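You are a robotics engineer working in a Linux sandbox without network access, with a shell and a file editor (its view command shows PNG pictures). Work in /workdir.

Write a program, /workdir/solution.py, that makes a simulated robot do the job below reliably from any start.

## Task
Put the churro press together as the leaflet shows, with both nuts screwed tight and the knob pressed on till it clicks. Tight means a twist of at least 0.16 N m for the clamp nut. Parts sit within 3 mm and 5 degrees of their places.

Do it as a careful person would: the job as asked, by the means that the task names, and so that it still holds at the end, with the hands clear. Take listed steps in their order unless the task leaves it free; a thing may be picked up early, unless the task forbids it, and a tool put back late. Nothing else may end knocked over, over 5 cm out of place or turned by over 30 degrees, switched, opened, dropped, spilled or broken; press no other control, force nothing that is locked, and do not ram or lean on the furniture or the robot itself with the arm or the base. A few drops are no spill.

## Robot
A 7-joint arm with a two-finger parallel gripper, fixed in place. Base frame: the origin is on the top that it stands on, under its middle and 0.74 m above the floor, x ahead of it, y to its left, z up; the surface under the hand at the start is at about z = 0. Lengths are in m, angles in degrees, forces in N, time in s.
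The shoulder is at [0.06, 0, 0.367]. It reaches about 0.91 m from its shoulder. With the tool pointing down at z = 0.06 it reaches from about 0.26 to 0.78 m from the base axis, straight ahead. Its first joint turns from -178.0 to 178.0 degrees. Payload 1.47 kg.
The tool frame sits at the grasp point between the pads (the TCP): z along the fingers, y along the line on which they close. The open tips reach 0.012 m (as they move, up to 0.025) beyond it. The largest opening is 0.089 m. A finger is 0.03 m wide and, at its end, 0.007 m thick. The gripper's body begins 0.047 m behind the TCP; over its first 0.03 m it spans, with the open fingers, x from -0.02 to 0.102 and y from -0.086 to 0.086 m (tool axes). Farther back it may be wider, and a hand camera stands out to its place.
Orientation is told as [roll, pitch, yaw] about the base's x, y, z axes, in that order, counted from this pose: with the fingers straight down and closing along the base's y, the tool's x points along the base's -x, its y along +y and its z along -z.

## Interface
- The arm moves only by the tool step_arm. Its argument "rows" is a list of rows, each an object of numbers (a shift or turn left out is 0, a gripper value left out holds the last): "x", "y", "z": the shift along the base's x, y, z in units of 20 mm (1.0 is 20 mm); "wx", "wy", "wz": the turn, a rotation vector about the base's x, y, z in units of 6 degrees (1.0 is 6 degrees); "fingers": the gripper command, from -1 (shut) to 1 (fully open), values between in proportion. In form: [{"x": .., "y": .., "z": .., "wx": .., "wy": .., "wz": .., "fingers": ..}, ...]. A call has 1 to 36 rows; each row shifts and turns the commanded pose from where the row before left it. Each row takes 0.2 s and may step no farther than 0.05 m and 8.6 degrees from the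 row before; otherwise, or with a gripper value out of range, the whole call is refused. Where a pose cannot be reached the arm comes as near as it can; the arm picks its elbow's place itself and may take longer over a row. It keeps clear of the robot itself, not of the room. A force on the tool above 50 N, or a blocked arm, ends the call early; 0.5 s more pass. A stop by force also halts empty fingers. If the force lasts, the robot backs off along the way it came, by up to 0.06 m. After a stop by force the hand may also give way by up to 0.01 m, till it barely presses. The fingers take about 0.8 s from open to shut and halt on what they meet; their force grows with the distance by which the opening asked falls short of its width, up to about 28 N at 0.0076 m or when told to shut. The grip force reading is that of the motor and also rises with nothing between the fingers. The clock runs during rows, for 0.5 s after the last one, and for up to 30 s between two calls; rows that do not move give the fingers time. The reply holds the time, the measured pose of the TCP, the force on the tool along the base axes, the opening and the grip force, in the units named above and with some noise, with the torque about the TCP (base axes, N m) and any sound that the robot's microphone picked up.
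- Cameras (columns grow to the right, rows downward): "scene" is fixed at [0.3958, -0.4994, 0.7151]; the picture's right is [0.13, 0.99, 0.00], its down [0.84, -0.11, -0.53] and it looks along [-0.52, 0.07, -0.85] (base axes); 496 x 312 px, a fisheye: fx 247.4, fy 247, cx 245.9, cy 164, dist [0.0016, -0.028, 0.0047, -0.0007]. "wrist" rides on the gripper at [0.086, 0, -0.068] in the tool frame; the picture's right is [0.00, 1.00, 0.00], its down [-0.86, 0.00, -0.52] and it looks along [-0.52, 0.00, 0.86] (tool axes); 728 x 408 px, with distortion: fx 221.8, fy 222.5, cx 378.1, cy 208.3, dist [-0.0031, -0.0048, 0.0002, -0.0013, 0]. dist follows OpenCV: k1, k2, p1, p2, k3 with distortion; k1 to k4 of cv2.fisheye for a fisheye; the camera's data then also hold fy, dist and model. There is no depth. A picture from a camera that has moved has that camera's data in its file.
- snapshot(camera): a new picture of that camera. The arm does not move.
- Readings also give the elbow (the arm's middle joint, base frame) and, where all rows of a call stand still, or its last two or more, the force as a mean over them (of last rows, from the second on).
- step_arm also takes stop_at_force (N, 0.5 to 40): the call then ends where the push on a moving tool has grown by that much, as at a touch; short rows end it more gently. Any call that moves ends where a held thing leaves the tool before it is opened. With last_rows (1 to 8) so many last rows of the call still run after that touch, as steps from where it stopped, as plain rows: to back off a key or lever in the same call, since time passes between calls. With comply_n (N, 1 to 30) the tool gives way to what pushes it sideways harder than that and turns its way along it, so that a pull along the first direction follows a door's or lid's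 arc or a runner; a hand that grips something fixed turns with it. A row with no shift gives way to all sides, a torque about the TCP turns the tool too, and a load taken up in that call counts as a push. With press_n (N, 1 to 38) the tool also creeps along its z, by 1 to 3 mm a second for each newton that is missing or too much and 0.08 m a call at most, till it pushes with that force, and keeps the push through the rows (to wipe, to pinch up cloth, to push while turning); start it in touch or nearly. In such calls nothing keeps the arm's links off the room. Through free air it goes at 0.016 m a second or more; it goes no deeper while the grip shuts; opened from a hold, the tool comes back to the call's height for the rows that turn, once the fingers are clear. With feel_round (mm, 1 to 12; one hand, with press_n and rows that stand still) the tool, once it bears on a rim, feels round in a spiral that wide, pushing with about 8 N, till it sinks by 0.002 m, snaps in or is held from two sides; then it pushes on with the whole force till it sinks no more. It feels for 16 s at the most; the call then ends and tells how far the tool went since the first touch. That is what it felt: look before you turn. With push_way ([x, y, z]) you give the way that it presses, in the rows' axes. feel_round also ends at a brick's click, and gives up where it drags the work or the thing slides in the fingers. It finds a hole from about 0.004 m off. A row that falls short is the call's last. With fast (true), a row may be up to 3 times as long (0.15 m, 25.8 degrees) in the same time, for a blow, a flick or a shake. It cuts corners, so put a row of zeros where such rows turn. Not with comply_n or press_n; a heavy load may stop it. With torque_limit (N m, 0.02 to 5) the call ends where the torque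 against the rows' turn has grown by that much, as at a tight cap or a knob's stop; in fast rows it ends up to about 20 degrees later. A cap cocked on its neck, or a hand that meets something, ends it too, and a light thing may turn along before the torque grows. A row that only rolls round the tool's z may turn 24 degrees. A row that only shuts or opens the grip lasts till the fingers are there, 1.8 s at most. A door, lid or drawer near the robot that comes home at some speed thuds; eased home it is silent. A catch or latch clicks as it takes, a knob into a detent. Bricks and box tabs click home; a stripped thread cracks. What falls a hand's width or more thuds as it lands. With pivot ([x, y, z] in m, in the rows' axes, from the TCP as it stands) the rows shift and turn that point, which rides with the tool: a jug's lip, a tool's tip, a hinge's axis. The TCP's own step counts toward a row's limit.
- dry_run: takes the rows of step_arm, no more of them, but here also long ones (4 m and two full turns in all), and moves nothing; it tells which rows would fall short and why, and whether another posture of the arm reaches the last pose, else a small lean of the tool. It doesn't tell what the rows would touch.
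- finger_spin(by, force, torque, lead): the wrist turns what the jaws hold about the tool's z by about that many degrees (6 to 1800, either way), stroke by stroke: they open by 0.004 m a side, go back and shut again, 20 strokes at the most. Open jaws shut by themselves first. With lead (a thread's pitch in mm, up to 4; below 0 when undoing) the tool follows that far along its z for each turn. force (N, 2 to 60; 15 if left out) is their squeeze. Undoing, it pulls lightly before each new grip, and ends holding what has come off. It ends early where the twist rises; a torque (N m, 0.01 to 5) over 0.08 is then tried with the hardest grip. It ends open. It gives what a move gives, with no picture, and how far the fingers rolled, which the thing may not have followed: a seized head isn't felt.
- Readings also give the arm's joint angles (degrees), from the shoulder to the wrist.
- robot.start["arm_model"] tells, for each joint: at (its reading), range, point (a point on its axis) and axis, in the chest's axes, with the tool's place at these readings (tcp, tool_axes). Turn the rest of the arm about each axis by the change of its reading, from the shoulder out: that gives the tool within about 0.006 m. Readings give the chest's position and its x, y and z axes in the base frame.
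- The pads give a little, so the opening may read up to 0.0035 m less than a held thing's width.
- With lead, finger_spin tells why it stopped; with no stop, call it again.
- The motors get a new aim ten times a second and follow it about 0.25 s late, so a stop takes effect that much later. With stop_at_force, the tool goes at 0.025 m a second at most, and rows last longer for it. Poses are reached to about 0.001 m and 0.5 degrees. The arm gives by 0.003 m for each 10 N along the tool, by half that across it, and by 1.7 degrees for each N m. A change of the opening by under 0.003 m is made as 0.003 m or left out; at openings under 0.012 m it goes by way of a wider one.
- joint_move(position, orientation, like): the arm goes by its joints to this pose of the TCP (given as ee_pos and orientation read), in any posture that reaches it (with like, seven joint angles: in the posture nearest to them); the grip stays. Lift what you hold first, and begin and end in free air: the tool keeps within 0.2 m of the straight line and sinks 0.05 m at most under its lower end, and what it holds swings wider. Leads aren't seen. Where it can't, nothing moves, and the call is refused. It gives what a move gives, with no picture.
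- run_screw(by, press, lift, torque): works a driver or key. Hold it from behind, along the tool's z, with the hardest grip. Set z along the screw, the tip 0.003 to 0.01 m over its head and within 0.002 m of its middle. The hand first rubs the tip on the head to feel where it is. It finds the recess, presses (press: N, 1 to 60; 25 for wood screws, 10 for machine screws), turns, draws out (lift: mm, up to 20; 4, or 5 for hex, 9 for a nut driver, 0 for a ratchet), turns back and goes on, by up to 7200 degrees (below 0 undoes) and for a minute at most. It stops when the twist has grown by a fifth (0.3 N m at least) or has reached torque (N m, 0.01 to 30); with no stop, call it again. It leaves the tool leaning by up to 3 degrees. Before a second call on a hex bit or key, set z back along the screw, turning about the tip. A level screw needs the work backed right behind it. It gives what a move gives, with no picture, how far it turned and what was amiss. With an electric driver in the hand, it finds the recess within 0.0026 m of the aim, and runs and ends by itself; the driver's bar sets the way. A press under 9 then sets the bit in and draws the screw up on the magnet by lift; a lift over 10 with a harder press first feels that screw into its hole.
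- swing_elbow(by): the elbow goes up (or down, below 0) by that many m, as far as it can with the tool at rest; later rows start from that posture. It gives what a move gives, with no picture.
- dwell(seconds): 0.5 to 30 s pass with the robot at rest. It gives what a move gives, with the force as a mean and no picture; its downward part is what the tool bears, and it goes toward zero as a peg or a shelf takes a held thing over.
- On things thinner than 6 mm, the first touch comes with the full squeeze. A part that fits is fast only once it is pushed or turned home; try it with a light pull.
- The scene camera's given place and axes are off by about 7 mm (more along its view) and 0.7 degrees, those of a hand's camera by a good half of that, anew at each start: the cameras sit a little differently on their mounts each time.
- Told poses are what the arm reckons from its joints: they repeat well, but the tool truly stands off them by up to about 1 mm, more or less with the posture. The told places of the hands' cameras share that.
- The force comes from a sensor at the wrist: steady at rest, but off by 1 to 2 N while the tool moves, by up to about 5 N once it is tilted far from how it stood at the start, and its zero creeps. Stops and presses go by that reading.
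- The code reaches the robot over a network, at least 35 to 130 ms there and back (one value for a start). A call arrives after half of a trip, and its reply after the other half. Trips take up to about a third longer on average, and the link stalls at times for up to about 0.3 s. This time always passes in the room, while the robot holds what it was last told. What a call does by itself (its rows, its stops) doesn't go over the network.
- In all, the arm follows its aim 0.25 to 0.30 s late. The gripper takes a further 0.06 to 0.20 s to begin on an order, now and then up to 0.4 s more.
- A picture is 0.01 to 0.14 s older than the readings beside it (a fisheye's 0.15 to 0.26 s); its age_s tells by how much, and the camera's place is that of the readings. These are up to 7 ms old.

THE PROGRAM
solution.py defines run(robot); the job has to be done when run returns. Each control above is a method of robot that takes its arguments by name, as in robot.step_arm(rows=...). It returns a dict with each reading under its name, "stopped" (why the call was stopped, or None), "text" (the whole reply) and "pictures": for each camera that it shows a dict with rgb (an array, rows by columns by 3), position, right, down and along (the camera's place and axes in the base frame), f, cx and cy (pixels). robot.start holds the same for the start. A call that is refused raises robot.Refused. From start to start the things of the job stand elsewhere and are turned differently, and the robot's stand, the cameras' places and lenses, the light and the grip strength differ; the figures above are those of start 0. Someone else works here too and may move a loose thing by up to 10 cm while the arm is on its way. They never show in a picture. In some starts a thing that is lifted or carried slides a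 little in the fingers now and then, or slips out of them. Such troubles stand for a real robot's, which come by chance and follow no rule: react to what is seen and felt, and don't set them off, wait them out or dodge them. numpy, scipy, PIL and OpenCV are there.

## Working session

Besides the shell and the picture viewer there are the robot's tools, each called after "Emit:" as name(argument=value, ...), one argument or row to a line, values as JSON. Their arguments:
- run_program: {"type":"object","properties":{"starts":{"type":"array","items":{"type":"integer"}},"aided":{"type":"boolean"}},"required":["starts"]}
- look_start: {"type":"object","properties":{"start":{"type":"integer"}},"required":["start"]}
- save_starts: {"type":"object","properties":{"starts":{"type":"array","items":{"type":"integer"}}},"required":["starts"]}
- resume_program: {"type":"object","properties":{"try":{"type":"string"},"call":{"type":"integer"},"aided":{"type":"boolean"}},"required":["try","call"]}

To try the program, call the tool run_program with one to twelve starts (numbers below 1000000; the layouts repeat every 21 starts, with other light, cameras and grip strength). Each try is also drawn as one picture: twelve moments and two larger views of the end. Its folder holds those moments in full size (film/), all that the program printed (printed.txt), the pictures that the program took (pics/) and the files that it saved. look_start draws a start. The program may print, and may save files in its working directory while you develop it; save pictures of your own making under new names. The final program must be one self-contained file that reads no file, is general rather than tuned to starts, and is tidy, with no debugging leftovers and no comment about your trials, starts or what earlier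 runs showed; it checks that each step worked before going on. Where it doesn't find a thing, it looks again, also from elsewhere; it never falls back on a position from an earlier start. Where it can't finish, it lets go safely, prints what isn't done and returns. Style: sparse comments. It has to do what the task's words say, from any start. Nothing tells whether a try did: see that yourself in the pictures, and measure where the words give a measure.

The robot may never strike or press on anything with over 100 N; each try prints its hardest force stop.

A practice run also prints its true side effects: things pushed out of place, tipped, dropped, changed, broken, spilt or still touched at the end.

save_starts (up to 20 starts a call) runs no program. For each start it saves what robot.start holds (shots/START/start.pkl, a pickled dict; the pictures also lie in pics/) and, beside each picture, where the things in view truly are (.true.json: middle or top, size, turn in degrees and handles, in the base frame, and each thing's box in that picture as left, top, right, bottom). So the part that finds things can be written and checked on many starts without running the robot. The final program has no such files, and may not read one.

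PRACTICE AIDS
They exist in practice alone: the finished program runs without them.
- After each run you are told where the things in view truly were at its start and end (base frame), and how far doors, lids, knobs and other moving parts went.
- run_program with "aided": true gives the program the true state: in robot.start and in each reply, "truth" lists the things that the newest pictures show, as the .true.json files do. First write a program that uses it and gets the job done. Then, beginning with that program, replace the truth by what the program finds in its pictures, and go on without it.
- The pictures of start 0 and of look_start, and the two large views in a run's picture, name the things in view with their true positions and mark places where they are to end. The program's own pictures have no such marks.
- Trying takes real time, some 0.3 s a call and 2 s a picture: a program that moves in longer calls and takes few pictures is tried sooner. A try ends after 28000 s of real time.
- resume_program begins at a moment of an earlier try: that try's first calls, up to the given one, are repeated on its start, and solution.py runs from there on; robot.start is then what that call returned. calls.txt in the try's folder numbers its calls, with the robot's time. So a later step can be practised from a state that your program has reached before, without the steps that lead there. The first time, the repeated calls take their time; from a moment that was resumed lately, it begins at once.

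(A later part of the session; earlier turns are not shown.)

Emit:
run_program(
  starts=[267,270,271,283,284,285,286,287,288,289,290,301],
  aided=true,
)

```text
start 267: the program ran to its end; ended at 1954 s after 969 calls; force stops 0; side effects: none; picture: runs/054_start267/film.png
truly, at the start (base frame, m): press stand middle [0.222, -0.116, 0.122], turned -105.0 degrees; drip pan middle [0.269, 0.072, 0.009], turned -90.0 degrees; bridge plate middle [0.166, 0.156, 0.006], turned -98.0 degrees; nozzle holder middle [0.388, 0.171, 0.022], turned 1.0 degrees; star nozzle middle [0.439, -0.191, 0.019], turned -157.0 degrees; seal ring middle [0.344, 0.334, 0.004], turned -100.0 degrees; dough barrel middle [0.431, -0.322, 0.055], turned -157.0 degrees; dough plunger middle [0.235, -0.571, 0.076], turned 127.0 degrees; guide bar middle [0.162, -0.357, 0.007], turned -105.0 degrees; stop collar middle [0.355, -0.45, 0.006], turned -6.0 degrees; clamp nut middle [0.273, 0.295, 0.008], turned -117.0 degrees; clamp nut middle [0.096, -0.227, 0.008], turned -171.0 degrees; palm knob middle [0.298, -0.322, 0.017], turned 136.0 degrees
truly, at the end (base frame, m): press stand middle [0.222, -0.116, 0.122], turned -105.0 degrees; drip pan middle [0.221, -0.117, 0.024], turned -105.0 degrees; bridge plate middle [0.222, -0.116, 0.081], turned 76.0 degrees; nozzle holder middle [0.221, -0.116, 0.095], turned 166.0 degrees; dough barrel middle [0.222, -0.116, 0.163], turned 152.0 degrees; guide bar middle [0.221, -0.117, 0.225], turned -105.0 degrees; stop collar middle [0.222, -0.117, 0.238], turned 26.0 degrees; clamp nut middle [0.241, -0.041, 0.24], turned -24.0 degrees; clamp nut middle [0.202, -0.192, 0.24], turned -36.0 degrees; palm knob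 middle [0.222, -0.117, 0.265], turned 168.0 degrees
drill pan [0.37 0.09 0.11]
Setback with the pan: the part slipped out of the fingers.
Setback with the pan: the part slipped out of the fingers.
drill plate [0.23 0.27 0.1 ]
Setback with the plate: the part slipped out of the fingers.
drill barrel [ 0.38 -0.27  0.18]
Setback with the barrel: the part slipped out of the fingers.
Setback with the plunger: the part slipped out of the fingers.
drill bar [ 0.19 -0.34  0.1 ]
Setback with the bar: the part slipped out of the fingers.
Setback with the second nut: the part slipped out of the fingers.
Setback with the knob: the knob does not click.
The churro press is put together.

start 270: the program ran to its end; ended at 1988 s after 1062 calls; force stops 0; side effects: none; picture: runs/054_start270/film.png
truly, at the start (base frame, m): press stand middle [0.539, -0.092, 0.122], turned 49.0 degrees; drip pan middle [0.298, 0.221, 0.009], turned 131.0 degrees; bridge plate middle [0.21, 0.042, 0.006], turned -32.0 degrees; nozzle holder middle [0.26, 0.336, 0.022], turned -102.0 degrees; star nozzle middle [0.38, -0.037, 0.019], turned -143.0 degrees; seal ring middle [0.371, 0.084, 0.004], turned -174.0 degrees; dough barrel middle [0.69, -0.186, 0.055], turned -31.0 degrees; dough plunger middle [0.832, -0.073, 0.076], turned 17.0 degrees; guide bar middle [0.57, -0.312, 0.007], turned 32.0 degrees; stop collar middle [0.745, -0.048, 0.006], turned 168.0 degrees; clamp nut middle [0.079, 0.261, 0.008], turned 172.0 degrees; clamp nut middle [0.426, -0.285, 0.008], turned 140.0 degrees; palm knob middle [0.629, -0.4, 0.017], turned 147.0 degrees
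truly, at the end (base frame, m): press stand middle [0.539, -0.092, 0.122], turned 49.0 degrees; drip pan middle [0.54, -0.092, 0.024], turned 49.0 degrees; bridge plate middle [0.539, -0.092, 0.081], turned -131.0 degrees; nozzle holder middle [0.54, -0.092, 0.095], turned 176.0 degrees; dough barrel middle [0.541, -0.092, 0.163], turned -23.0 degrees; dough plunger middle [0.541, -0.092, 0.184], turned 5.0 degrees; guide bar middle [0.54, -0.092, 0.225], turned 49.0 degrees; stop collar middle [0.54, -0.093, 0.238], turned 166.0 degrees; clamp nut middle [0.488, -0.152, 0.24], turned 32.0 degrees; clamp nut middle [0.59, -0.033, 0.24], turned -42.0 degrees; palm knob middle [0.831, -0.425, 0.024], turned 1.0 degrees
drill barrel [ 0.69 -0.19  0.15]
Setback with the barrel: the part slipped out of the fingers.
drill plunger [ 0.71 -0.17  0.2 ]
Setback with the plunger: the part slipped out of the fingers.
drill first nut [0.5  0.05 0.22]
Setback with the first nut: the part slipped out of the fingers.
drill second nut [ 0.46 -0.26  0.18]
Setback with the second nut: the part slipped out of the fingers.
Setback with the second nut: the part slipped out of the fingers.
Setback with the knob: the part slipped out of the fingers.
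Setback with the knob: there is no room to take the knob.
Setback with the knob: there is no room to take the knob.
Setback with the knob: there is no room to take the knob.
Setback with the knob: there is no room to take the knob.
Setback with the knob: there is no room to take the knob.
Setback with the knob: there is no room to take the knob.
Stopped: there is no room to take the knob. Not fitted: knob.

start 271: the program ran to its end; ended at 1799 s after 904 calls; force stops 0; side effects: none; picture: runs/054_start271/film.png
truly, at the start (base frame, m): press stand middle [0.341, -0.35, 0.122], turned -151.0 degrees; drip pan middle [0.334, -0.13, 0.009], turned -77.0 degrees; bridge plate middle [0.181, -0.105, 0.006], turned -97.0 degrees; nozzle holder middle [0.39, 0.127, 0.022], turned 176.0 degrees; star nozzle middle [0.431, -0.176, 0.023], turned -56.0 degrees; seal ring middle [0.437, -0.082, 0.004], turned -146.0 degrees; dough barrel middle [0.31, -0.508, 0.055], turned 101.0 degrees; dough plunger middle [0.148, -0.485, 0.076], turned 53.0 degrees; guide bar middle [0.133, -0.654, 0.007], turned 10.0 degrees; stop collar middle [0.373, -0.753, 0.006], turned 163.0 degrees; clamp nut middle [0.357, -0.007, 0.008], turned 3.0 degrees; clamp nut middle [0.46, -0.712, 0.008], turned 163.0 degrees; palm knob middle [0.232, -0.55, 0.017], turned -152.0 degrees; churro press leaflet middle [0.593, -0.089, 0.133], turned -91.0 degrees; nozzle rest middle [0.431, -0.176, 0.016], turned 124.0 degrees
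truly, at the end (base frame, m): press stand middle [0.341, -0.349, 0.122], turned -151.0 degrees; drip pan middle [0.341, -0.348, 0.024], turned 29.0 degrees; bridge plate middle [0.341, -0.349, 0.081], turned -151.0 degrees; nozzle holder middle [0.342, -0.349, 0.095], turned 130.0 degrees; dough barrel middle [0.342, -0.349, 0.163], turned 134.0 degrees; dough plunger middle [0.342, -0.348, 0.184], turned -66.0 degrees; guide bar middle [0.342, -0.349, 0.225], turned -151.0 degrees; stop collar middle [0.342, -0.349, 0.238], turned -150.0 degrees; clamp nut middle [0.409, -0.312, 0.24], turned -81.0 degrees; clamp nut middle [0.273, -0.387, 0.24], turned -62.0 degrees; palm knob middle [0.342, -0.348, 0.265], turned -128.0 degrees; nozzle rest middle [0.431, -0.176, 0.016], turned 124.0 degrees
drill plate [ 0.18 -0.35  0.13]
Setback with the plate: the part slipped out of the fingers.
Setback with the ring: the part slipped out of the fingers.
drill barrel [ 0.31 -0.51  0.18]
Setback with the barrel: the part slipped out of the fingers.
drill plunger [ 0.15 -0.48  0.23]
Setback with the plunger: the part slipped out of the fingers.
drill second nut [ 0.43 -0.2   0.17]
Setback with the second nut: the part slipped out of the fingers.
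The churro press is put together.

start 283: the program ran to its end; ended at 1674 s after 836 calls; force stops 0; side effects: none; picture: runs/054_start283/film.png
truly, at the start (base frame, m): press stand middle [0.291, -0.044, 0.122], turned -84.0 degrees; drip pan middle [0.396, 0.307, 0.009], turned -168.0 degrees; bridge plate middle [0.176, 0.216, 0.006], turned -77.0 degrees; nozzle holder middle [0.462, 0.411, 0.022], turned -164.0 degrees; star nozzle middle [0.43, 0.014, 0.019], turned -77.0 degrees; seal ring middle [0.341, 0.203, 0.004], turned 173.0 degrees; dough barrel middle [0.442, -0.122, 0.055], turned -171.0 degrees; dough plunger middle [0.212, -0.212, 0.076], turned 113.0 degrees; guide bar middle [0.236, -0.447, 0.007], turned -105.0 degrees; stop collar middle [0.503, -0.152, 0.006], turned -94.0 degrees; clamp nut middle [0.264, 0.205, 0.008], turned -18.0 degrees; clamp nut middle [0.278, -0.217, 0.008], turned 119.0 degrees; palm knob middle [0.357, -0.251, 0.017], turned -136.0 degrees; churro press leaflet middle [0.598, 0.148, 0.133], turned -90.0 degrees; nozzle rest middle [0.405, 0.14, 0.016], turned 90.0 degrees
truly, at the end (base frame, m): press stand middle [0.291, -0.044, 0.122], turned -84.0 degrees; drip pan middle [0.291, -0.044, 0.024], turned 96.0 degrees; bridge plate middle [0.29, -0.043, 0.081], turned 96.0 degrees; nozzle holder middle [0.29, -0.044, 0.095], turned 96.0 degrees; dough barrel middle [0.291, -0.044, 0.163], turned -171.0 degrees; guide bar middle [0.292, -0.044, 0.225], turned -84.0 degrees; stop collar middle [0.291, -0.043, 0.238], turned -59.0 degrees; clamp nut middle [0.283, 0.034, 0.24], turned -103.0 degrees; clamp nut middle [0.299, -0.121, 0.24], turned 146.0 degrees; palm knob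 middle [0.291, -0.043, 0.265], turned -1.0 degrees; churro press leaflet middle [0.598, 0.148, 0.133], turned -90.0 degrees
Setback with the plate: the part slipped out of the fingers.
drill plunger [ 0.31 -0.21  0.23]
Setback with the plunger: the part slipped out of the fingers.
drill bar [ 0.38 -0.21  0.1 ]
Setback with the bar: the part slipped out of the fingers.
drill first nut [ 0.28 -0.22  0.07]
Setback with the first nut: the part slipped out of the fingers.
drill knob [ 0.37 -0.06  0.2 ]
Setback with the knob: the part slipped out of the fingers.
The churro press is put together.

start 284: the program ran to its end; ended at 3614 s after 1936 calls; force stops 0; side effects: none; picture: runs/054_start284/film.png
truly, at the start (base frame, m): press stand middle [0.289, 0.213, 0.122], turned -81.0 degrees; drip pan middle [0.432, 0.234, 0.009], turned -2.0 degrees; bridge plate middle [0.098, 0.463, 0.006], turned -113.0 degrees; nozzle holder middle [0.306, 0.69, 0.022], turned 26.0 degrees; star nozzle middle [0.323, 0.436, 0.019], turned 97.0 degrees; seal ring middle [0.33, 0.519, 0.004], turned -126.0 degrees; dough barrel middle [0.504, 0.039, 0.055], turned 69.0 degrees; dough plunger middle [0.462, 0.145, 0.076], turned -100.0 degrees; guide bar middle [0.253, -0.129, 0.007], turned 97.0 degrees; stop collar middle [0.458, -0.034, 0.006], turned 13.0 degrees; clamp nut middle [0.446, 0.341, 0.008], turned 76.0 degrees; clamp nut middle [0.378, -0.215, 0.008], turned 120.0 degrees; palm knob middle [0.384, 0.048, 0.017], turned 169.0 degrees
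truly, at the end (base frame, m): press stand middle [0.289, 0.213, 0.122], turned -81.0 degrees; drip pan middle [0.288, 0.215, 0.024], turned -81.0 degrees; bridge plate middle [0.288, 0.214, 0.081], turned -81.0 degrees; nozzle holder middle [0.289, 0.215, 0.095], turned 98.0 degrees; star nozzle middle [0.289, 0.215, 0.082], turned 83.0 degrees; seal ring middle [0.289, 0.214, 0.104], turned -149.0 degrees; dough barrel middle [0.557, -0.132, 0.026], turned 74.0 degrees; dough plunger middle [0.462, 0.145, 0.076], turned -100.0 degrees; guide bar middle [0.253, -0.129, 0.007], turned 97.0 degrees; stop collar middle [0.458, -0.034, 0.006], turned 13.0 degrees; clamp nut middle [0.446, 0.347, 0.008], turned 72.0 degrees; clamp nut middle [0.378, -0.215, 0.008], turned 120.0 degrees; palm knob middle [0.384, 0.048, 0.017], turned 169.0 degrees
drill plate [0.23 0.36 0.14]
Setback with the plate: the part slipped out of the fingers.
drill holder [0.33 0.38 0.12]
Setback with the holder: the part slipped out of the fingers.
drill barrel [0.48 0.07 0.22]
Setback with the barrel: the part slipped out of the fingers.
Setback with the barrel: the barrel could not be taken.
Setback with the barrel: the barrel could not be taken.
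Setback with the barrel: the barrel could not be taken.
Setback with the barrel: the barrel could not be taken.
Setback with the barrel: the barrel could not be taken.
Setback with the barrel: the barrel could not be taken.
Stopped: the barrel could not be taken. Not fitted: barrel, plunger, bar, first nut, second nut, collar, knob.

start 285: the program ran to its end; ended at 2326 s after 1197 calls; force stops 0; side effects: none; picture: runs/054_start285/film.png
truly, at the start (base frame, m): press stand middle [0.445, 0.091, 0.122], turned -141.0 degrees; drip pan middle [0.662, 0.397, 0.009], turned -11.0 degrees; bridge plate middle [0.498, 0.406, 0.006], turned -135.0 degrees; nozzle holder middle [0.779, 0.306, 0.022], turned -153.0 degrees; star nozzle middle [0.553, 0.243, 0.019], turned 87.0 degrees; seal ring middle [0.738, 0.229, 0.004], turned -55.0 degrees; dough barrel middle [0.386, -0.108, 0.055], turned 1.0 degrees; dough plunger middle [0.237, 0.163, 0.076], turned -179.0 degrees; guide bar middle [0.155, -0.144, 0.007], turned 36.0 degrees; stop collar middle [0.2, -0.233, 0.006], turned 150.0 degrees; clamp nut middle [0.57, 0.051, 0.008], turned -150.0 degrees; clamp nut middle [0.312, -0.058, 0.008], turned 57.0 degrees; palm knob middle [0.491, -0.088, 0.017], turned -41.0 degrees; nozzle rest middle [0.668, 0.166, 0.016], turned 45.0 degrees; churro press leaflet middle [0.823, 0.058, 0.133], turned -137.0 degrees
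truly, at the end (base frame, m): press stand middle [0.445, 0.091, 0.122], turned -141.0 degrees; drip pan middle [0.446, 0.09, 0.024], turned 39.0 degrees; bridge plate middle [0.445, 0.09, 0.081], turned -141.0 degrees; nozzle holder middle [0.446, 0.09, 0.095], turned -168.0 degrees; dough barrel middle [0.446, 0.089, 0.163], turned 36.0 degrees; guide bar middle [0.445, 0.09, 0.225], turned 39.0 degrees; stop collar middle [0.446, 0.09, 0.238], turned -137.0 degrees; clamp nut middle [0.384, 0.042, 0.24], turned 84.0 degrees; clamp nut middle [0.506, 0.139, 0.24], turned 122.0 degrees; palm knob middle [0.446, 0.09, 0.265], turned -17.0 degrees
drill pan [0.58 0.2  0.11]
Setback with the pan: the part slipped out of the fingers.
drill plate [0.48 0.23 0.21]
Setback with the plate: the part slipped out of the fingers.
drill nozzle [0.56 0.23 0.18]
Setback with the nozzle: the part slipped out of the fingers.
Setback with the nozzle: the part slipped out of the fingers.
Setback with the nozzle: the part slipped out of the fingers.
Setback with the nozzle: the part slipped out of the fingers.
Setback with the nozzle: the part slipped out of the fingers.
drill second nut [ 0.34 -0.06  0.1 ]
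Setback with the second nut: the part slipped out of the fingers.
The churro press is put together.

start 286: the program ran to its end; ended at 1655 s after 864 calls; force stops 0; side effects: none; picture: runs/054_start286/film.png
truly, at the start (base frame, m): press stand middle [0.47, -0.129, 0.122], turned -33.0 degrees; drip pan middle [0.318, 0.011, 0.009], turned -41.0 degrees; bridge plate middle [0.2, -0.128, 0.006], turned 141.0 degrees; nozzle holder middle [0.295, 0.142, 0.022], turned 126.0 degrees; star nozzle middle [0.586, -0.024, 0.019], turned -123.0 degrees; seal ring middle [0.177, 0.147, 0.004], turned 92.0 degrees; dough barrel middle [0.714, -0.035, 0.055], turned -73.0 degrees; dough plunger middle [0.72, -0.239, 0.076], turned 70.0 degrees; guide bar middle [0.688, -0.371, 0.007], turned 151.0 degrees; stop collar middle [0.516, -0.339, 0.006], turned -9.0 degrees; clamp nut middle [0.46, 0.063, 0.008], turned 91.0 degrees; palm knob middle [0.802, -0.337, 0.017], turned 20.0 degrees
truly, at the end (base frame, m): press stand middle [0.47, -0.129, 0.122], turned -33.0 degrees; drip pan middle [0.47, -0.129, 0.024], turned -33.0 degrees; bridge plate middle [0.47, -0.129, 0.081], turned 147.0 degrees; nozzle holder middle [0.47, -0.129, 0.095], turned 89.0 degrees; dough barrel middle [0.471, -0.128, 0.163], turned -86.0 degrees; guide bar middle [0.47, -0.129, 0.225], turned 147.0 degrees; stop collar middle [0.47, -0.128, 0.238], turned 20.0 degrees; clamp nut middle [0.535, -0.172, 0.24], turned 154.0 degrees; clamp nut middle [0.404, -0.087, 0.24], turned -153.0 degrees; palm knob middle [0.47, -0.128, 0.265], turned -132.0 degrees
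drill pan [0.36 0.03 0.11]
Setback with the pan: the part slipped out of the fingers.
Setback with the pan: the part slipped out of the fingers.
drill holder [ 0.47 -0.13  0.22]
Setback with the holder: the part slipped out of the fingers.
Setback with the bar: the part slipped out of the fingers.
drill bar [ 0.62 -0.3   0.21]
Setback with the bar: the part slipped out of the fingers.
drill knob [ 0.64 -0.26  0.17]
Setback with the knob: the part slipped out of the fingers.
Setback with the knob: the part slipped out of the fingers.
The churro press is put together.

start 287: the program ran to its end; ended at 1700 s after 800 calls; force stops 1, the hardest at 50 N; side effects: none; picture: runs/054_start287/film.png
truly, at the start (base frame, m): press stand middle [0.268, -0.135, 0.122], turned -97.0 degrees; drip pan middle [0.335, 0.065, 0.009], turned 96.0 degrees; bridge plate middle [0.199, 0.141, 0.006], turned -90.0 degrees; nozzle holder middle [0.295, 0.172, 0.022], turned -78.0 degrees; star nozzle middle [0.199, 0.288, 0.019], turned -138.0 degrees; seal ring middle [0.333, 0.271, 0.004], turned -47.0 degrees; dough barrel middle [0.189, -0.402, 0.055], turned 49.0 degrees; dough plunger middle [0.278, -0.434, 0.076], turned -180.0 degrees; guide bar middle [0.067, -0.336, 0.007], turned -71.0 degrees; stop collar middle [0.439, -0.144, 0.006], turned -85.0 degrees; clamp nut middle [0.315, 0.368, 0.008], turned -167.0 degrees; clamp nut middle [0.369, -0.297, 0.008], turned -32.0 degrees; palm knob middle [0.436, -0.369, 0.017], turned -125.0 degrees; churro press leaflet middle [0.564, 0.144, 0.133], turned -90.0 degrees; nozzle rest middle [0.405, 0.09, 0.016], turned 90.0 degrees
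truly, at the end (base frame, m): press stand middle [0.267, -0.135, 0.122], turned -97.0 degrees; drip pan middle [0.267, -0.135, 0.024], turned -98.0 degrees; bridge plate middle [0.268, -0.135, 0.081], turned 83.0 degrees; nozzle holder middle [0.269, -0.135, 0.095], turned -155.0 degrees; dough barrel middle [0.268, -0.135, 0.163], turned 86.0 degrees; guide bar middle [0.266, -0.135, 0.225], turned -97.0 degrees; stop collar middle [0.267, -0.136, 0.238], turned -72.0 degrees; clamp nut middle [0.277, -0.057, 0.24], turned -164.0 degrees; clamp nut middle [0.257, -0.212, 0.24], turned 42.0 degrees; palm knob middle [0.267, -0.136, 0.265], turned -110.0 degrees
drill pan [0.34 0.07 0.11]
Setback with the pan: the part slipped out of the fingers.
Setback with the nozzle: the part slipped out of the fingers.
drill plunger [ 0.33 -0.2   0.26]
Setback with the plunger: the part slipped out of the fingers.
drill bar [ 0.18 -0.3   0.25]
Setback with the bar: the part slipped out of the fingers.
Setback with the knob: the knob does not click.
The churro press is put together.

start 288: the program ran to its end; ended at 1732 s after 802 calls; force stops 0; side effects: none; picture: runs/054_start288/film.png
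truly, at the start (base frame, m): press stand middle [0.222, -0.116, 0.122], turned -105.0 degrees; drip pan middle [0.269, 0.072, 0.009], turned -90.0 degrees; bridge plate middle [0.166, 0.156, 0.006], turned -98.0 degrees; nozzle holder middle [0.388, 0.171, 0.022], turned 1.0 degrees; star nozzle middle [0.439, -0.191, 0.019], turned -157.0 degrees; seal ring middle [0.344, 0.334, 0.004], turned -100.0 degrees; dough barrel middle [0.431, -0.322, 0.055], turned -157.0 degrees; dough plunger middle [0.235, -0.571, 0.076], turned 127.0 degrees; guide bar middle [0.162, -0.357, 0.007], turned -105.0 degrees; stop collar middle [0.355, -0.45, 0.006], turned -6.0 degrees; clamp nut middle [0.273, 0.295, 0.008], turned -117.0 degrees; clamp nut middle [0.096, -0.227, 0.008], turned -171.0 degrees; palm knob middle [0.298, -0.322, 0.017], turned 136.0 degrees
truly, at the end (base frame, m): press stand middle [0.221, -0.116, 0.122], turned -105.0 degrees; drip pan middle [0.221, -0.115, 0.024], turned -104.0 degrees; bridge plate middle [0.221, -0.116, 0.081], turned 75.0 degrees; nozzle holder middle [0.221, -0.116, 0.095], turned -74.0 degrees; dough barrel middle [0.221, -0.116, 0.163], turned -106.0 degrees; dough plunger middle [0.221, -0.117, 0.184], turned -121.0 degrees; guide bar middle [0.221, -0.116, 0.225], turned -105.0 degrees; stop collar middle [0.221, -0.117, 0.238], turned 73.0 degrees; clamp nut middle [0.241, -0.04, 0.24], turned -80.0 degrees; clamp nut middle [0.202, -0.191, 0.24], turned -42.0 degrees; palm knob middle [0.221, -0.117, 0.265], turned -128.0 degrees
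drill holder [ 0.35 -0.14  0.15]
Setback with the holder: the part slipped out of the fingers.
drill plunger [ 0.29 -0.16  0.23]
Setback with the plunger: the part slipped out of the fingers.
drill bar [ 0.19 -0.34  0.13]
Setback with the bar: the part slipped out of the fingers.
drill collar [ 0.36 -0.42  0.1 ]
Setback with the collar: the part slipped out of the fingers.
The churro press is put together.

start 289: the program ran to its end; ended at 2419 s after 1181 calls; force stops 0; side effects: none; picture: runs/054_start289/film.png
truly, at the start (base frame, m): press stand middle [0.321, -0.305, 0.122], turned -156.0 degrees; drip pan middle [0.318, -0.129, 0.009], turned 144.0 degrees; bridge plate middle [0.188, -0.041, 0.006], turned -111.0 degrees; nozzle holder middle [0.31, 0.077, 0.022], turned -169.0 degrees; star nozzle middle [0.323, -0.022, 0.019], turned -20.0 degrees; seal ring middle [0.399, 0.093, 0.004], turned -40.0 degrees; dough barrel middle [0.513, -0.357, 0.055], turned -176.0 degrees; dough plunger middle [0.501, -0.568, 0.076], turned 59.0 degrees; guide bar middle [0.042, -0.342, 0.007], turned 33.0 degrees; stop collar middle [0.445, -0.457, 0.006], turned 112.0 degrees; clamp nut middle [0.245, 0.209, 0.008], turned -94.0 degrees; clamp nut middle [0.347, -0.483, 0.008], turned 61.0 degrees; palm knob middle [0.279, -0.474, 0.017], turned 105.0 degrees
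truly, at the end (base frame, m): press stand middle [0.321, -0.304, 0.122], turned -156.0 degrees; drip pan middle [0.322, -0.304, 0.024], turned -156.0 degrees; bridge plate middle [0.322, -0.304, 0.081], turned 23.0 degrees; nozzle holder middle [0.321, -0.304, 0.095], turned 146.0 degrees; dough barrel middle [0.321, -0.303, 0.163], turned -152.0 degrees; dough plunger middle [0.322, -0.304, 0.184], turned -99.0 degrees; guide bar middle [0.321, -0.305, 0.225], turned -156.0 degrees; stop collar middle [0.322, -0.303, 0.238], turned 109.0 degrees; clamp nut middle [0.392, -0.273, 0.24], turned 149.0 degrees; clamp nut middle [0.25, -0.336, 0.24], turned 120.0 degrees; palm knob middle [0.322, -0.304, 0.265], turned 118.0 degrees
drill nozzle [ 0.3  -0.37  0.21]
Setback with the nozzle: the part slipped out of the fingers.
drill barrel [ 0.47 -0.35  0.18]
Setback with the barrel: the part slipped out of the fingers.
drill plunger [ 0.37 -0.44  0.23]
Setback with the plunger: the part slipped out of the fingers.
Setback with the plunger: the plunger could not be taken.
Setback with the plunger: the plunger could not be taken.
drill second nut [0.24 0.21 0.07]
Setback with the second nut: the part slipped out of the fingers.
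The churro press is put together.

start 290: the program ran to its end; ended at 1796 s after 898 calls; force stops 0; side effects: none; picture: runs/054_start290/film.png
truly, at the start (base frame, m): press stand middle [0.504, -0.14, 0.122], turned 134.0 degrees; drip pan middle [0.343, -0.034, 0.009], turned -20.0 degrees; bridge plate middle [0.31, -0.154, 0.006], turned -48.0 degrees; nozzle holder middle [0.354, 0.119, 0.022], turned -119.0 degrees; star nozzle middle [0.662, -0.043, 0.019], turned -125.0 degrees; seal ring middle [0.419, 0.173, 0.004], turned 140.0 degrees; dough barrel middle [0.634, -0.287, 0.055], turned 150.0 degrees; dough plunger middle [0.806, -0.033, 0.076], turned -1.0 degrees; guide bar middle [0.56, -0.492, 0.007], turned 112.0 degrees; stop collar middle [0.703, -0.325, 0.006], turned 92.0 degrees; clamp nut middle [0.257, 0.087, 0.008], turned 109.0 degrees; clamp nut middle [0.567, -0.339, 0.008], turned 107.0 degrees; palm knob middle [0.585, -0.009, 0.017], turned 116.0 degrees
truly, at the end (base frame, m): press stand middle [0.504, -0.139, 0.122], turned 134.0 degrees; drip pan middle [0.505, -0.139, 0.024], turned -46.0 degrees; bridge plate middle [0.503, -0.139, 0.081], turned -45.0 degrees; nozzle holder middle [0.503, -0.139, 0.095], turned -176.0 degrees; dough barrel middle [0.504, -0.139, 0.163], turned 147.0 degrees; guide bar middle [0.504, -0.139, 0.225], turned 134.0 degrees; stop collar middle [0.504, -0.138, 0.238], turned 99.0 degrees; clamp nut middle [0.45, -0.084, 0.24], turned -81.0 degrees; clamp nut middle [0.558, -0.195, 0.24], turned -163.0 degrees; palm knob middle [0.504, -0.138, 0.265], turned 100.0 degrees
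Setback with the plate: the part slipped out of the fingers.
drill plate [ 0.29 -0.17  0.1 ]
Setback with the plate: the part slipped out of the fingers.
Setback with the holder: the part slipped out of the fingers.
drill barrel [ 0.61 -0.25  0.18]
Setback with the barrel: the part slipped out of the fingers.
drill plunger [ 0.61 -0.13  0.23]
Setback with the plunger: the part slipped out of the fingers.
drill second nut [0.39 0.08 0.19]
Setback with the second nut: the part slipped out of the fingers.
The churro press is put together.

start 301: the program ran to its end; ended at 1738 s after 863 calls; force stops 0; side effects: none; picture: runs/054_start301/film.png
truly, at the start (base frame, m): press stand middle [0.256, 0.1, 0.122], turned 165.0 degrees; drip pan middle [0.219, 0.405, 0.009], turned 129.0 degrees; bridge plate middle [0.063, 0.292, 0.006], turned -72.0 degrees; nozzle holder middle [0.278, 0.521, 0.022], turned -165.0 degrees; star nozzle middle [0.216, 0.281, 0.019], turned -106.0 degrees; seal ring middle [0.357, 0.372, 0.004], turned -164.0 degrees; dough barrel middle [0.444, -0.206, 0.055], turned -102.0 degrees; dough plunger middle [0.354, -0.149, 0.076], turned -14.0 degrees; guide bar middle [0.064, -0.323, 0.007], turned -159.0 degrees; stop collar middle [0.344, -0.062, 0.006], turned -27.0 degrees; clamp nut middle [0.0, -0.174, 0.008], turned 117.0 degrees; palm knob middle [0.321, -0.269, 0.017], turned 124.0 degrees; churro press leaflet middle [0.543, 0.313, 0.133], turned -89.0 degrees; nozzle rest middle [0.355, 0.29, 0.016], turned 90.0 degrees
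truly, at the end (base frame, m): press stand middle [0.257, 0.1, 0.122], turned 165.0 degrees; drip pan middle [0.258, 0.101, 0.024], turned -15.0 degrees; bridge plate middle [0.256, 0.101, 0.081], turned -15.0 degrees; nozzle holder middle [0.256, 0.102, 0.095], turned -171.0 degrees; dough barrel middle [0.257, 0.102, 0.163], turned 46.0 degrees; guide bar middle [0.257, 0.101, 0.225], turned -15.0 degrees; stop collar middle [0.257, 0.102, 0.238], turned 39.0 degrees; clamp nut middle [0.181, 0.12, 0.24], turned -142.0 degrees; clamp nut middle [0.332, 0.08, 0.24], turned 178.0 degrees; palm knob middle [0.256, 0.102, 0.265], turned -26.0 degrees; churro press leaflet middle [0.544, 0.313, 0.133], turned -89.0 degrees; nozzle rest middle [0.355, 0.29, 0.016], turned 90.0 degrees
drill holder [0.38 0.26 0.12]
Setback with the holder: the part slipped out of the fingers.
drill barrel [0.42 0.05 0.18]
Setback with the barrel: the part slipped out of the fingers.
drill collar [ 0.38 -0.02  0.14]
Setback with the collar: the part slipped out of the fingers.
drill knob [0.4  0.01 0.2 ]
Setback with the knob: the part slipped out of the fingers.
The churro press is put together.
```

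```bash
cd /workdir; grep -n "fit_part knob" runs/054_start287/log.txt; awk '/> fit_part knob/{f=1} f' runs/054_start287/log.txt | cut -c1-330 | head -120
```

```text
1274:> fit_part knob
> fit_part knob
> take knob
> hover_over knob ()
   #759 dry every row is in reach
   #760 step_ 9 t 1632.1 [0.4384, -0.3658, 0.2796] [-0.3, -0.2, 136.0] F [0.2, -0.7, 0.7] M [0.1, 0.02, 0.02] op 0.0597 0.0 J [-37, 14, -8, 108, 2, 59, -2] ['stops so far: 1, the hardest at 50 N']
   #761 picture v132
   #762 step_ 1 t 1633.2 [0.4384, -0.3654, 0.2797] [-0.3, -0.1, 136.0] F [0.3, -0.7, 0.7] M [0.1, 0.05, 0.02] op 0.0597 0.1 J [-37, 13, -8, 108, 2, 59, -2] ['stops so far: 1, the hardest at 50 N']
   #763 step_ 6 6 t 1641.4 [0.4379, -0.3658, 0.0969] [-0.3, -0.1, 136.0] F [0.3, -0.6, 0.5] M [0.09, 0.04, 0.03] op 0.0597 0.2 J [-38, 32, -6, 115, 6, 33, -5] ['stops so far: 1, the hardest at 50 N']
   #764 picture v133
> locate (v132 v133) knob
  fit <436.5 -367.9 0.0 h-0.0 t0.0> inhand <-0.5 3.8 97.3 h136.0 t179.5> 0.92
  fit <436.5 -367.9 0.0 h-0.0 t0.0> inhand <-0.5 3.8 97.3 h136.0 t179.5> 0.92
< locate <436.5 -367.9 0.0 h-0.0 t0.0>
< hover_over (<436.5 -367.9 37.1 h135.9 t180.0> ((0 0) -0.7693 0.048 0.014 0.012 True) True)
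> close_on knob (<436.5 -367.9 37.1 h135.9 t180.0> ((0 0) -0.7693 0.048 0.014 0.012 True) True)
   #765 step_ 1 t 1642.5 [0.4367, -0.3679, 0.0821] [-0.3, -0.2, 136.0] F [0.5, -0.8, 0.4] M [0.11, 0.08, 0.03] op 0.0597 0.0 J [-38, 34, -6, 115, 7, 32, -5] ['stops so far: 1, the hardest at 50 N']
   #766 step_ 13 4 t 1645.8 [0.4366, -0.3675, 0.0368] [0.0, 0.2, 136.0] F [0.4, -1.0, 0.7] M [0.14, 0.06, 0.01] op 0.0597 0.0 J [-40, 40, -4, 114, 6, 26, -5] ['stops so far: 1, the hardest at 50 N']
   #767 step_ 1 t 1647.1 [0.4366, -0.3675, 0.037] [-0.1, 0.2, 136.0] F [0.2, -0.8, 1.2] M [0.14, 0.03, 0.02] op 0.0471 28.0 J [-40, 40, -4, 114, 6, 26, -5] ['stops so far: 1, the hardest at 50 N']
   #768 picture v134
  fit <437.2 -367.0 -0.1 h0.0 t0.0> inhand <-0.9 -0.2 37.2 h136.0 t179.6> 0.82
   #769 step_ 5 t 1649.0 [0.4364, -0.3678, 0.0815] [0.0, 0.2, 136.1] F [0.2, -0.8, -0.1] M [0.12, 0.03, 0.01] op 0.0471 27.6 J [-39, 34, -5, 115, 5, 31, -4] ['stops so far: 1, the hardest at 50 N']
< close_on True <-0.9 -0.2 37.2 h136.0 t179.6>
< take None
> put_in knob
> turn_for knob
< turn_for 5.061
   #770 dry every row is in reach
   #771 step_ 14 t 1652.8 [0.342, -0.2126, 0.2012] [0.1, 0.5, 144.0] F [0.4, -0.7, 0.3] M [0.1, 0.06, 0.02] op 0.0471 27.7 J [-32, -10, -5, 151, -2, 38, 0] ['stops so far: 1, the hardest at 50 N']
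   #772 step_ 15 t 1656.5 [0.2693, -0.1346, 0.3215] [0.1, 0.4, 149.1] F [0.3, -0.8, 0.2] M [0.12, 0.04, 0.02] op 0.0467 27.5 J [-31, -47, -1, 156, -1, 71, -1] ['stops so far: 1, the hardest at 50 N']
   #773 step_ 2 6 t 1657.7 [0.2694, -0.1347, 0.3215] [0.1, 0.4, 149.1] F [0.5, -0.8, 0.3] M [0.11, 0.07, 0.02] op 0.0467 28.0 J [-31, -47, -1, 156, -1, 71, -1] ['stops so far: 1, the hardest at 50 N']
> check_held
   #774 picture v135
  fit <437.1 -366.9 -0.2 h0.0 t0.0> inhand <-1.0 -0.2 37.3 h136.0 t179.6> 0.88
  fit <270.3 -134.1 284.9 h13.0 t0.2> inhand <-1.0 -0.4 36.8 h136.0 t179.5> 0.61
  fit <268.3 -133.1 283.4 h13.0 t2.8> inhand <-3.2 -0.2 38.2 h136.0 t176.6> 0.63
< check_held False <-0.9 -0.2 37.2 h136.0 t179.6>
   #775 step_ 4 t 1659.4 [0.2694, -0.1339, 0.3085] [0.1, 0.4, 149.1] F [0.5, -0.5, 0.1] M [0.08, 0.07, 0.02] op 0.0467 27.6 J [-31, -46, -1, 158, -1, 68, -1] ['stops so far: 1, the hardest at 50 N']
> lower <268.4 -134.1 248.0 h13.0 t0.0> 0.26 0.25
   #776 step_ 19 2.5 t 1663.5 [0.2691, -0.1352, 0.2881] [-0.7, 0.4, 149.1] F [0.4, -0.5, 1.3] M [0.15, 0.03, 0.03] op 0.0467 27.3 J [-31, -45, -2, 160, -1, 64, -1] ['stops so far: 1, the hardest at 50 N', "stop 17: FORCE lies on the row's line, as far along as the tool got"]
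< lower None <268.8 -134.3 250.9 h13.1 t0.5>
> check_held
   #777 picture v136
  fit <437.1 -366.9 -0.2 h0.0 t0.0> inhand <-1.0 -0.2 37.3 h136.0 t179.6> 0.88
  fit <270.1 -134.4 251.3 h13.1 t0.6> inhand <-1.0 -0.3 36.8 h136.0 t179.5> 0.54
  fit <267.9 -133.2 249.6 h13.0 t3.5> inhand <-3.6 -0.1 38.5 h136.0 t176.0> 0.60
< check_held False <-0.9 -0.2 37.2 h136.0 t179.6>
> press_on
   #778 step_ 10 16 t 1666.4 [0.2698, -0.1353, 0.2856] [-0.8, 0.6, 149.1] F [-2.1, 1.9, 14.6] M [0.26, 0.12, 0.02] op 0.0467 27.6 J [-31, -45, -2, 161, -1, 64, -1] ['stops so far: 1, the hardest at 50 N']
   #779 step_ 10 24 t 1669.1 [0.27, -0.1363, 0.2848] [-0.8, 0.7, 149.1] F [-6.3, 4.2, 23.4] M [0.31, 0.21, 0.03] op 0.0467 27.9 J [-31, -45, -3, 161, -1, 63, -1] ['stops so far: 1, the hardest at 50 N']
   #780 step_ 10 34 t 1671.8 [0.2713, -0.137, 0.2808] [-0.7, 1.3, 149.0] F [-6.7, 3.7, 31.8] M [0.36, 0.1, 0.02] op 0.0467 27.8 J [-31, -45, -3, 162, -1, 62, -1] ['stops so far: 1, the hardest at 50 N']
   #781 step_ 4 t 1673.5 [0.2704, -0.1356, 0.2808] [-0.8, 0.6, 149.0] F [1.7, -1.1, 16.3] M [0.14, -0.06, 0.01] op 0.0467 27.0 J [-31, -45, -2, 162, -1, 63, -1] ['stops so far: 1, the hardest at 50 N']
! press_on Failed the knob does not click
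! put_in Failed the knob does not click
> mend knob
   #782 dwell 1 t 1675.1 [0.2703, -0.1356, 0.2807] [-0.7, 0.5, 149.0] F [1.5, -1.0, 16.4] M [0.14, -0.04, 0.02] op 0.0467 27.8 J [-31, -45, -2, 162, -1, 63, -1] ['stops so far: 1, the hardest at 50 N']
> put_away
   #783 step_ 6 6 t 1677.2 [0.2674, -0.1326, 0.3] [-0.5, -0.3, 149.0] F [1.1, -0.5, -0.9] M [0.09, -0.09, 0.01] op 0.0467 27.5 J [-31, -46, -2, 159, -1, 68, -1] ['stops so far: 1, the hardest at 50 N']
   #784 step_ 1 t 1678.5 [0.2674, -0.1326, 0.3] [-0.5, -0.4, 149.0] F [0.3, -0.5, 0.1] M [0.07, 0.05, 0.0] op 0.0597 0.0 J [-31, -46, -2, 159, -1, 68, -1] ['stops so far: 1, the hardest at 50 N']
< put_away None
> regrip knob
   #785 step_ 1 t 1679.4 [0.2674, -0.1326, 0.3] [-0.5, -0.4, 149.0] F [0.3, -0.5, 0.0] M [0.07, 0.05, 0.01] op 0.0597 0.0 J [-31, -46, -2, 159, -1, 68, -1] ['stops so far: 1, the hardest at 50 N']
   #786 step_ 1 t 1680.3 [0.2678, -0.1345, 0.2999] [0.2, -0.3, 149.0] F [0.3, -0.7, 0.2] M [0.1, 0.05, 0.01] op 0.0597 0.1 J [-31, -46, -2, 159, -2, 67, 0] ['stops so far: 1, the hardest at 50 N']
   #787 step_ 5 4 t 1682.0 [0.2682, -0.1345, 0.2857] [0.2, -0.3, 149.0] F [0.3, -0.5, 0.4] M [0.07, 0.05, 0.02] op 0.0597 0.1 J [-31, -45, -2, 160, -2, 65, 0] ['stops so far: 1, the hardest at 50 N']
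   #788 step_ 1 t 1683.3 [0.2681, -0.1345, 0.2859] [0.2, -0.3, 149.0] F [0.3, -0.7, 1.1] M [0.09, 0.04, 0.01] op 0.0477 27.3 J [-31, -45, -2, 160, -2, 65, 0] ['stops so far: 1, the hardest at 50 N']
< regrip True
> press_on
   #789 step_ 10 16 t 1686.0 [0.2701, -0.136, 0.2856] [0.1, 0.1, 149.0] F [-0.7, 0.3, 15.2] M [0.2, 0.11, 0.01] op 0.0477 28.3 J [-31, -45, -2, 160, -2, 64, 0] ['stops so far: 1, the hardest at 50 N']
   #790 step_ 10 24 t 1688.8 [0.2703, -0.1363, 0.2844] [0.2, 0.2, 149.0] F [-7.0, 1.6, 24.2] M [0.22, 0.14, 0.03] op 0.0477 27.7 J [-31, -44, -2, 161, -2, 64, 0] ['heard: snap', 'stops so far: 1, the hardest at 50 N']
< press_on None
   #791 step_ 1 t 1689.7 [0.2701, -0.1366, 0.2844] [0.0, 0.3, 149.0] F [-2.8, 1.5, 21.3] M [0.12, 0.19, 0.01] op 0.0477 27.6 J [-31, -45, -2, 161, -2, 64, 0] ['stops so far: 1, the hardest at 50 N']
   #792 step_ 1 t 1691.8 [0.2694, -0.1364, 0.2848] [0.0, 0.2, 149.0] F [0.3, -0.8, 0.5] M [0.11, 0.03, 0.02] op 0.06 0.0 J [-31, -45, -2, 161, -2, 64, 0] ['stops so far: 1, the hardest at 50 N']
   #793 step_ 3 t 1693.2 [0.2679, -0.1344, 0.2933] [0.1, -0.3, 149.0] F [0.2, -1.0, 0.3] M [0.14, 0.04, 0.01] op 0.06 0.1 J [-30, -45, -2, 160, -2, 66, 0] ['stops so far: 1, the hardest at 50 N']
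   #794 step_ 1 t 1694.1 [0.2678, -0.1345, 0.2933] [0.1, -0.4, 149.0] F [0.2, -1.0, 0.4] M [0.14, 0.04, 0.01] op 0.06 0.0 J [-30, -45, -2, 160, -2, 66, 0] ['stops so far: 1, the hardest at 50 N']
   #795 step_ 3 t 1695.4 [0.2675, -0.1342, 0.3448] [0.1, -0.3, 149.0] F [0.5, -0.9, 0.3] M [0.14, 0.06, 0.02] op 0.06 0.0 J [-30, -47, -2, 152, -2, 75, 0] ['stops so far: 1, the hardest at 50 N']
   #796 picture v137
> verify knob v137
  fit <268.0 -135.0 248.2 h83.0 t0.0> inhand <-0.3 0.9 96.9 h66.0 t179.8> 0.98
< verify True
< mend True
< fit_part None
> leave
   #797 step_ 5 t 1697.3 [0.2676, -0.1345, 0.3954] [0.1, -0.3, 149.0] F [0.5, -0.6, 0.5] M [0.1, 0.07, 0.02] op 0.06 0.1 J [-30, -47, -2, 143, -2, 84, 0] ['stops so far: 1, the hardest at 50 N']
   #798 step_ 4 t 1698.8 [0.3382, -0.1804, 0.4199] [0.0, 0.0, 149.0] F [-0.1, -0.8, 0.4] M [0.11, -0.02, 0.01] op 0.06 0.0 J [-29, -29, -3, 129, -1, 80, 0] ['stops so far: 1, the hardest at 50 N']
   #799 step_ 1 t 1700.3 [0.3377, -0.1793, 0.4199] [0.0, 0.0, 149.0] F [0.1, -0.8, 0.4] M [0.11, 0.0, 0.02] op 0.0887 0.1 J [-29, -29, -3, 129, -1, 80, 0] ['stops so far: 1, the hardest at 50 N']
< leave None
```

```bash
cd /workdir && n=$(grep -n "stops so far" runs/054_start287/log.txt | head -1 | cut -d: -f1); sed -n "$((n-40)),$((n+25))p" runs/054_start287/log.txt | cut -c1-420 | sed "s/'stops so far: 1, the hardest at 50 N'/S/"
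```

```text
   #126 step_ 5 t 224.1 [0.2938, -0.1377, 0.1577] [0.4, 0.3, 82.5] F [0.4, -0.1, 0.1] M [0.02, 0.07, 0.0] op 0.06 0.0 J [-14, -19, -19, 168, -13, 31, 76] 
   #127 step_ 10 t 226.8 [0.3446, -0.1674, 0.4206] [-0.3, 0.0, 82.6] F [0.5, 0.0, 0.1] M [-0.01, 0.08, 0.0] op 0.06 0.0 J [-12, -30, -14, 129, -7, 81, 74] 
   #128 step_ 1 t 228.1 [0.3447, -0.1675, 0.4202] [-0.3, 0.0, 82.6] F [0.3, -0.1, 0.1] M [0.01, 0.06, 0.0] op 0.0887 0.0 J [-13, -30, -14, 129, -7, 80, 74] 
   #129 joint t 229.4 [0.3444, -0.1673, 0.4203] [-0.3, 0.0, 82.7] F [0.3, 0.0, 0.1] M [0.0, 0.05, 0.0] op 0.0887 0.1 J [-30, -29, 0, 129, 0, 80, 67] 
   #130 dry would fall short: row 17 (row 17: the arm would meet the robot's body; short by 0.018 m and 0.0 degrees; no clear posture reaches the last pose from here; it do
   #131 dry would fall short: row 20 (row 20: the arm would meet the robot's body; short by 0.016 m and 0.0 degrees; no clear posture reaches the last pose from here; it do
> drag plate
   #132 dry every row is in reach
   #133 step_ 7 t 237.8 [0.3851, -0.0121, 0.3585] [3.0, -8.4, 125.0] F [0.0, -0.2, -0.3] M [0.03, 0.0, 0.01] op 0.0887 0.0 J [-14, -23, 7, 133, 7, 78, 46] 
   #134 step_ 7 t 239.9 [0.3479, 0.1423, 0.2981] [1.3, -17.3, 167.8] F [0.5, 0.1, -0.4] M [0.01, 0.1, 0.01] op 0.0887 0.0 J [2, -15, 17, 135, 12, 75, 25] 
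   #135 joint t 241.2 [0.3477, 0.1423, 0.2976] [1.3, -17.4, 167.6] F [0.5, 0.0, -0.4] M [0.01, 0.09, 0.0] op 0.0887 0.1 J [20, -14, 1, 136, 9, 75, 29] 
   #136 step_ 7 t 243.3 [0.2414, 0.1243, 0.28] [-0.1, -20.0, 179.8] F [0.6, 0.0, -0.4] M [0.01, 0.11, 0.0] op 0.0887 0.0 J [22, -33, 3, 153, 10, 78, 21] 
   #137 step_ 1 t 245.0 [0.2413, 0.1242, 0.2799] [-0.1, -20.0, 179.8] F [0.7, 0.0, -0.5] M [0.01, 0.13, 0.0] op 0.0 21.7 J [22, -33, 3, 153, 10, 78, 21] 
   #138 step_ 8 6 t 254.8 [0.2038, 0.1043, 0.0723] [-0.1, -20.0, 179.9] F [0.6, 0.1, -0.5] M [-0.01, 0.12, 0.0] op 0.0 21.6 J [28, 1, 3, 171, 22, 27, 9] 
   #139 step_ 19 3 t 258.3 [0.1918, 0.104, 0.0398] [-0.1, -20.0, 179.8] F [0.2, -0.1, 0.5] M [0.0, 0.12, 0.02] op 0.0 22.3 J [27, 12, 8, 170, 34, 17, 1] ["stop 14: FORCE lies on the row's line, as far along as the tool got"]
   #140 step_ 10 5 [0, 0, -1] t 261.0 [0.1797, 0.0563, 0.0401] [-0.3, -19.9, 179.9] F [0.9, 2.8, 3.9] M [0.04, 0.08, 0.03] op 0.0 22.5 J [21, 10, 4, 175, 33, 15, -8] 
   #141 step_ 4 t 262.5 [0.1992, 0.0557, 0.0952] [-0.1, -19.9, 179.8] F [0.8, 0.0, -0.5] M [0.0, 0.13, 0.01] op 0.0 20.9 J [21, -11, -5, 176, 8, 34, 8] 
   #142 step_ 5 t 264.2 [0.199, 0.0559, 0.1452] [-0.1, -19.9, 179.8] F [0.7, 0.0, -0.4] M [0.0, 0.12, 0.0] op 0.0 21.5 J [18, -28, -4, 176, 5, 52, 12] 
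   #143 step_ 14 t 267.8 [0.3667, 0.1236, 0.4203] [0.3, -0.2, 179.8] F [0.3, -0.2, 0.1] M [0.04, 0.04, 0.01] op 0.0 20.8 J [19, -29, 3, 128, 1, 80, 21] 
   #144 step_ 1 t 269.5 [0.3665, 0.1234, 0.4201] [0.2, -0.2, 179.8] F [0.3, -0.3, 0.1] M [0.04, 0.05, 0.01] op 0.0887 0.1 J [19, -29, 3, 129, 1, 80, 21] 
< drag None
< hover_over None
> hover_over plate ()
   #145 dry would fall short: row 21 (row 21: the arm would meet the robot's body; short by 0.014 m and 0.0 degrees; no clear posture reaches the last pose from here; it do
   #146 dry would fall short: row 22 (row 22: the arm would meet the robot's body; short by 0.019 m and 0.0 degrees; no clear posture reaches the last pose from here; it do
   #147 dry would fall short: row 20 (row 20: the arm would meet the robot's body; short by 0.039 m and 0.0 degrees; no clear posture reaches the last pose from here; it do
   #148 dry would fall short: row 25 (row 25: the arm would meet the robot's body; short by 0.046 m and 0.0 degrees; no clear posture reaches the last pose from here; it do
   #149 dry would fall short: row 26 (row 26: the arm would meet the robot's body; short by 0.055 m and 0.0 degrees; no clear posture reaches the last pose from here; it do
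   #150 dry would fall short: row 19 (row 19: the arm would meet the robot's body; short by 0.012 m and 0.0 degrees; no clear posture reaches the last pose from here; it do
   #151 dry would fall short: row 20 (row 20: the arm would meet the robot's body; short by 0.017 m and 0.0 degrees; no clear posture reaches the last pose from here; it do
   #152 dry would fall short: row 21 (row 21: the arm would meet the robot's body; short by 0.017 m and 0.0 degrees; no clear posture reaches the last pose from here; it do
   #153 dry would fall short: row 26 (row 26: the arm would meet the robot's body; short by 0.026 m and 0.0 degrees; no clear posture reaches the last pose from here; it do
   #154 dry would fall short: row 19 (row 19: the arm would meet the robot's body; short by 0.038 m and 0.0 degrees; no clear posture reaches the last pose from here; it do
   #155 dry would fall short: row 20 (row 20: the arm would meet the robot's body; short by 0.035 m and 0.0 degrees; no clear posture reaches the last pose from here; it do
> drag plate
   #156 dry every row is in reach
   #157 step_ 7 t 279.8 [0.2638, 0.0823, 0.2805] [0.0, -20.3, -179.7] F [0.5, 0.2, -0.6] M [-0.02, 0.08, 0.01] op 0.0887 0.0 J [18, -31, -2, 152, 5, 79, 15] 
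   #158 step_ 1 t 281.9 [0.2636, 0.0824, 0.2801] [0.0, -20.2, -179.7] F [0.8, 0.1, -0.5] M [-0.01, 0.12, 0.01] op 0.0 22.8 J [18, -31, -2, 152, 5, 79, 15] 
   #159 step_ 8 6 t 292.3 [0.191, 0.057, 0.073] [0.0, -20.3, -179.6] F [0.8, -0.1, -0.3] M [0.03, 0.13, -0.01] op 0.0 22.8 J [24, -3, -5, 176, 14, 26, 5] 
   #160 step_ 19 3 t 295.8 [0.1786, 0.0572, 0.0399] [0.0, -20.2, -179.7] F [0.1, -0.2, 1.0] M [0.02, 0.09, 0.01] op 0.0 22.0 J [24, 10, 3, 175, 33, 15, -7] ["stop 14: FORCE lies on the row's line, as far along as the tool got"]
   #161 step_ 10 5 [0, 0, -1] t 298.3 [0.1982, 0.0897, 0.0401] [0.0, -20.2, -179.7] F [0.9, 0.2, 0.7] M [0.07, 0.08, 0.0] op 0.0 22.5 J [27, 12, 4, 170, 31, 18, -1] [S, 'stop 10: the force on the tool passed its limit at 50 N (the readings are from after the stop); the commanded pose is now the measured one']
   #162 step_ 4 t 299.8 [0.2185, 0.0883, 0.0961] [0.0, -20.2, -179.7] F [0.5, 0.1, -0.7] M [-0.01, 0.12, 0.0] op 0.0 22.6 J [26, -6, -3, 170, 13, 35, 11] [S]
   #163 step_ 5 t 301.5 [0.2185, 0.0892, 0.1466] [0.0, -20.2, -179.7] F [0.9, 0.3, -0.3] M [-0.02, 0.14, 0.02] op 0.0 22.9 J [24, -20, -3, 170, 8, 49, 15] [S]
   #164 step_ 12 t 304.6 [0.3484, 0.1621, 0.4205] [0.0, -0.1, -179.8] F [0.2, -0.1, 0.2] M [0.02, 0.03, 0.02] op 0.0 22.7 J [24, -29, 4, 129, 2, 80, 27] [S]
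   #165 step_ 1 t 306.3 [0.3482, 0.1618, 0.42] [0.0, -0.1, -179.8] F [0.0, -0.4, 0.1] M [0.06, 0.01, 0.02] op 0.0887 0.0 J [24, -29, 4, 129, 2, 80, 27] [S]
< drag None
< hover_over None
> hover_over plate ()
   #166 dry every row is in reach
   #167 step_ 13 t 309.8 [0.2328, 0.1372, 0.2795] [0.1, 0.2, -91.8] F [0.3, 0.1, 0.1] M [-0.01, 0.06, 0.0] op 0.0887 0.1 J [47, -53, -8, 165, -7, 68, -44] [S]
   #168 picture v026
   #169 step_ 1 t 312.3 [0.2329, 0.1372, 0.2795] [0.1, 0.2, -91.9] F [0.4, 0.1, 0.1] M [-0.01, 0.07, 0.01] op 0.0239 0.0 J [47, -53, -8, 165, -7, 68, -43] [S]
   #170 step_ 6 6 t 320.9 [0.2326, 0.1371, 0.0864] [0.1, 0.2, -91.9] F [0.4, -0.1, 0.3] M [0.01, 0.07, 0.01] op 0.0239 0.2 J [47, -5, -12, 178, -9, 7, -44] [S]
   #171 picture v027
> locate (v26 v27) plate
  fit <200.8 127.2 0.0 h90.4 t0.0> inhand <-12.0 -31.8 86.4 h177.6 t179.7> 0.92
  fit <200.8 127.2 0.0 h90.4 t0.0> inhand <-12.0 -31.8 86.4 h177.6 t179.7> 0.92
< locate <200.8 127.2 0.0 h90.4 t0.0>
< hover_over (<223.6 127.3 26.8 h-89.6 t180.0> ((0 -0.0228) 0 0.0083 0.002 0.016 True) True)
> close_on plate (<223.6 127.3 26.8 h-89.6 t180.0> ((0 -0.0228) 0 0.0083 0.002 0.016 True) True)
   #172 step_ 1 t 322.3 [0.2234, 0.1281, 0.0722] [0.0, 0.0, -89.7] F [0.4, -0.1, 0.5] M [0.02, 0.07, 0.01] op 0.0239 0.0 J [48, 0, -13, 180, -8, 1, -47] [S]
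   #173 step_ 13 4 t 325.6 [0.2239, 0.1277, 0.0258] [0.0, 0.1, -89.7] F [0.3, -0.2, 0.3] M [0.03, 0.06, 0.01] op 0.0239 0.0 J [43, 21, -8, 175, -10, -16, -45] [S]
   #174 step_ 1 t 326.9 [0.224, 0.1277, 0.0258] [0.1, 0.1, -89.7] F [0.3, 0.3, 0.1] M [-0.04, -0.02, 0.01] op 0.008 28.0 J [43, 21, -8, 176, -10, -16, -45] [S]
   #175 picture v028
  fit <200.9 127.3 0.2 h90.4 t0.0> inhand <-0.9 -23.2 25.7 h179.9 t179.8> 0.97
   #176 step_ 5 t 328.8 [0.2235, 0.1269, 0.0714] [0.1, 0.0, -89.5] F [0.3, 0.0, -2.7] M [0.01, -0.01, 0.0] op 0.008 27.6 J [42, 0, -8, 180, -11, 0, -46] [S]
```

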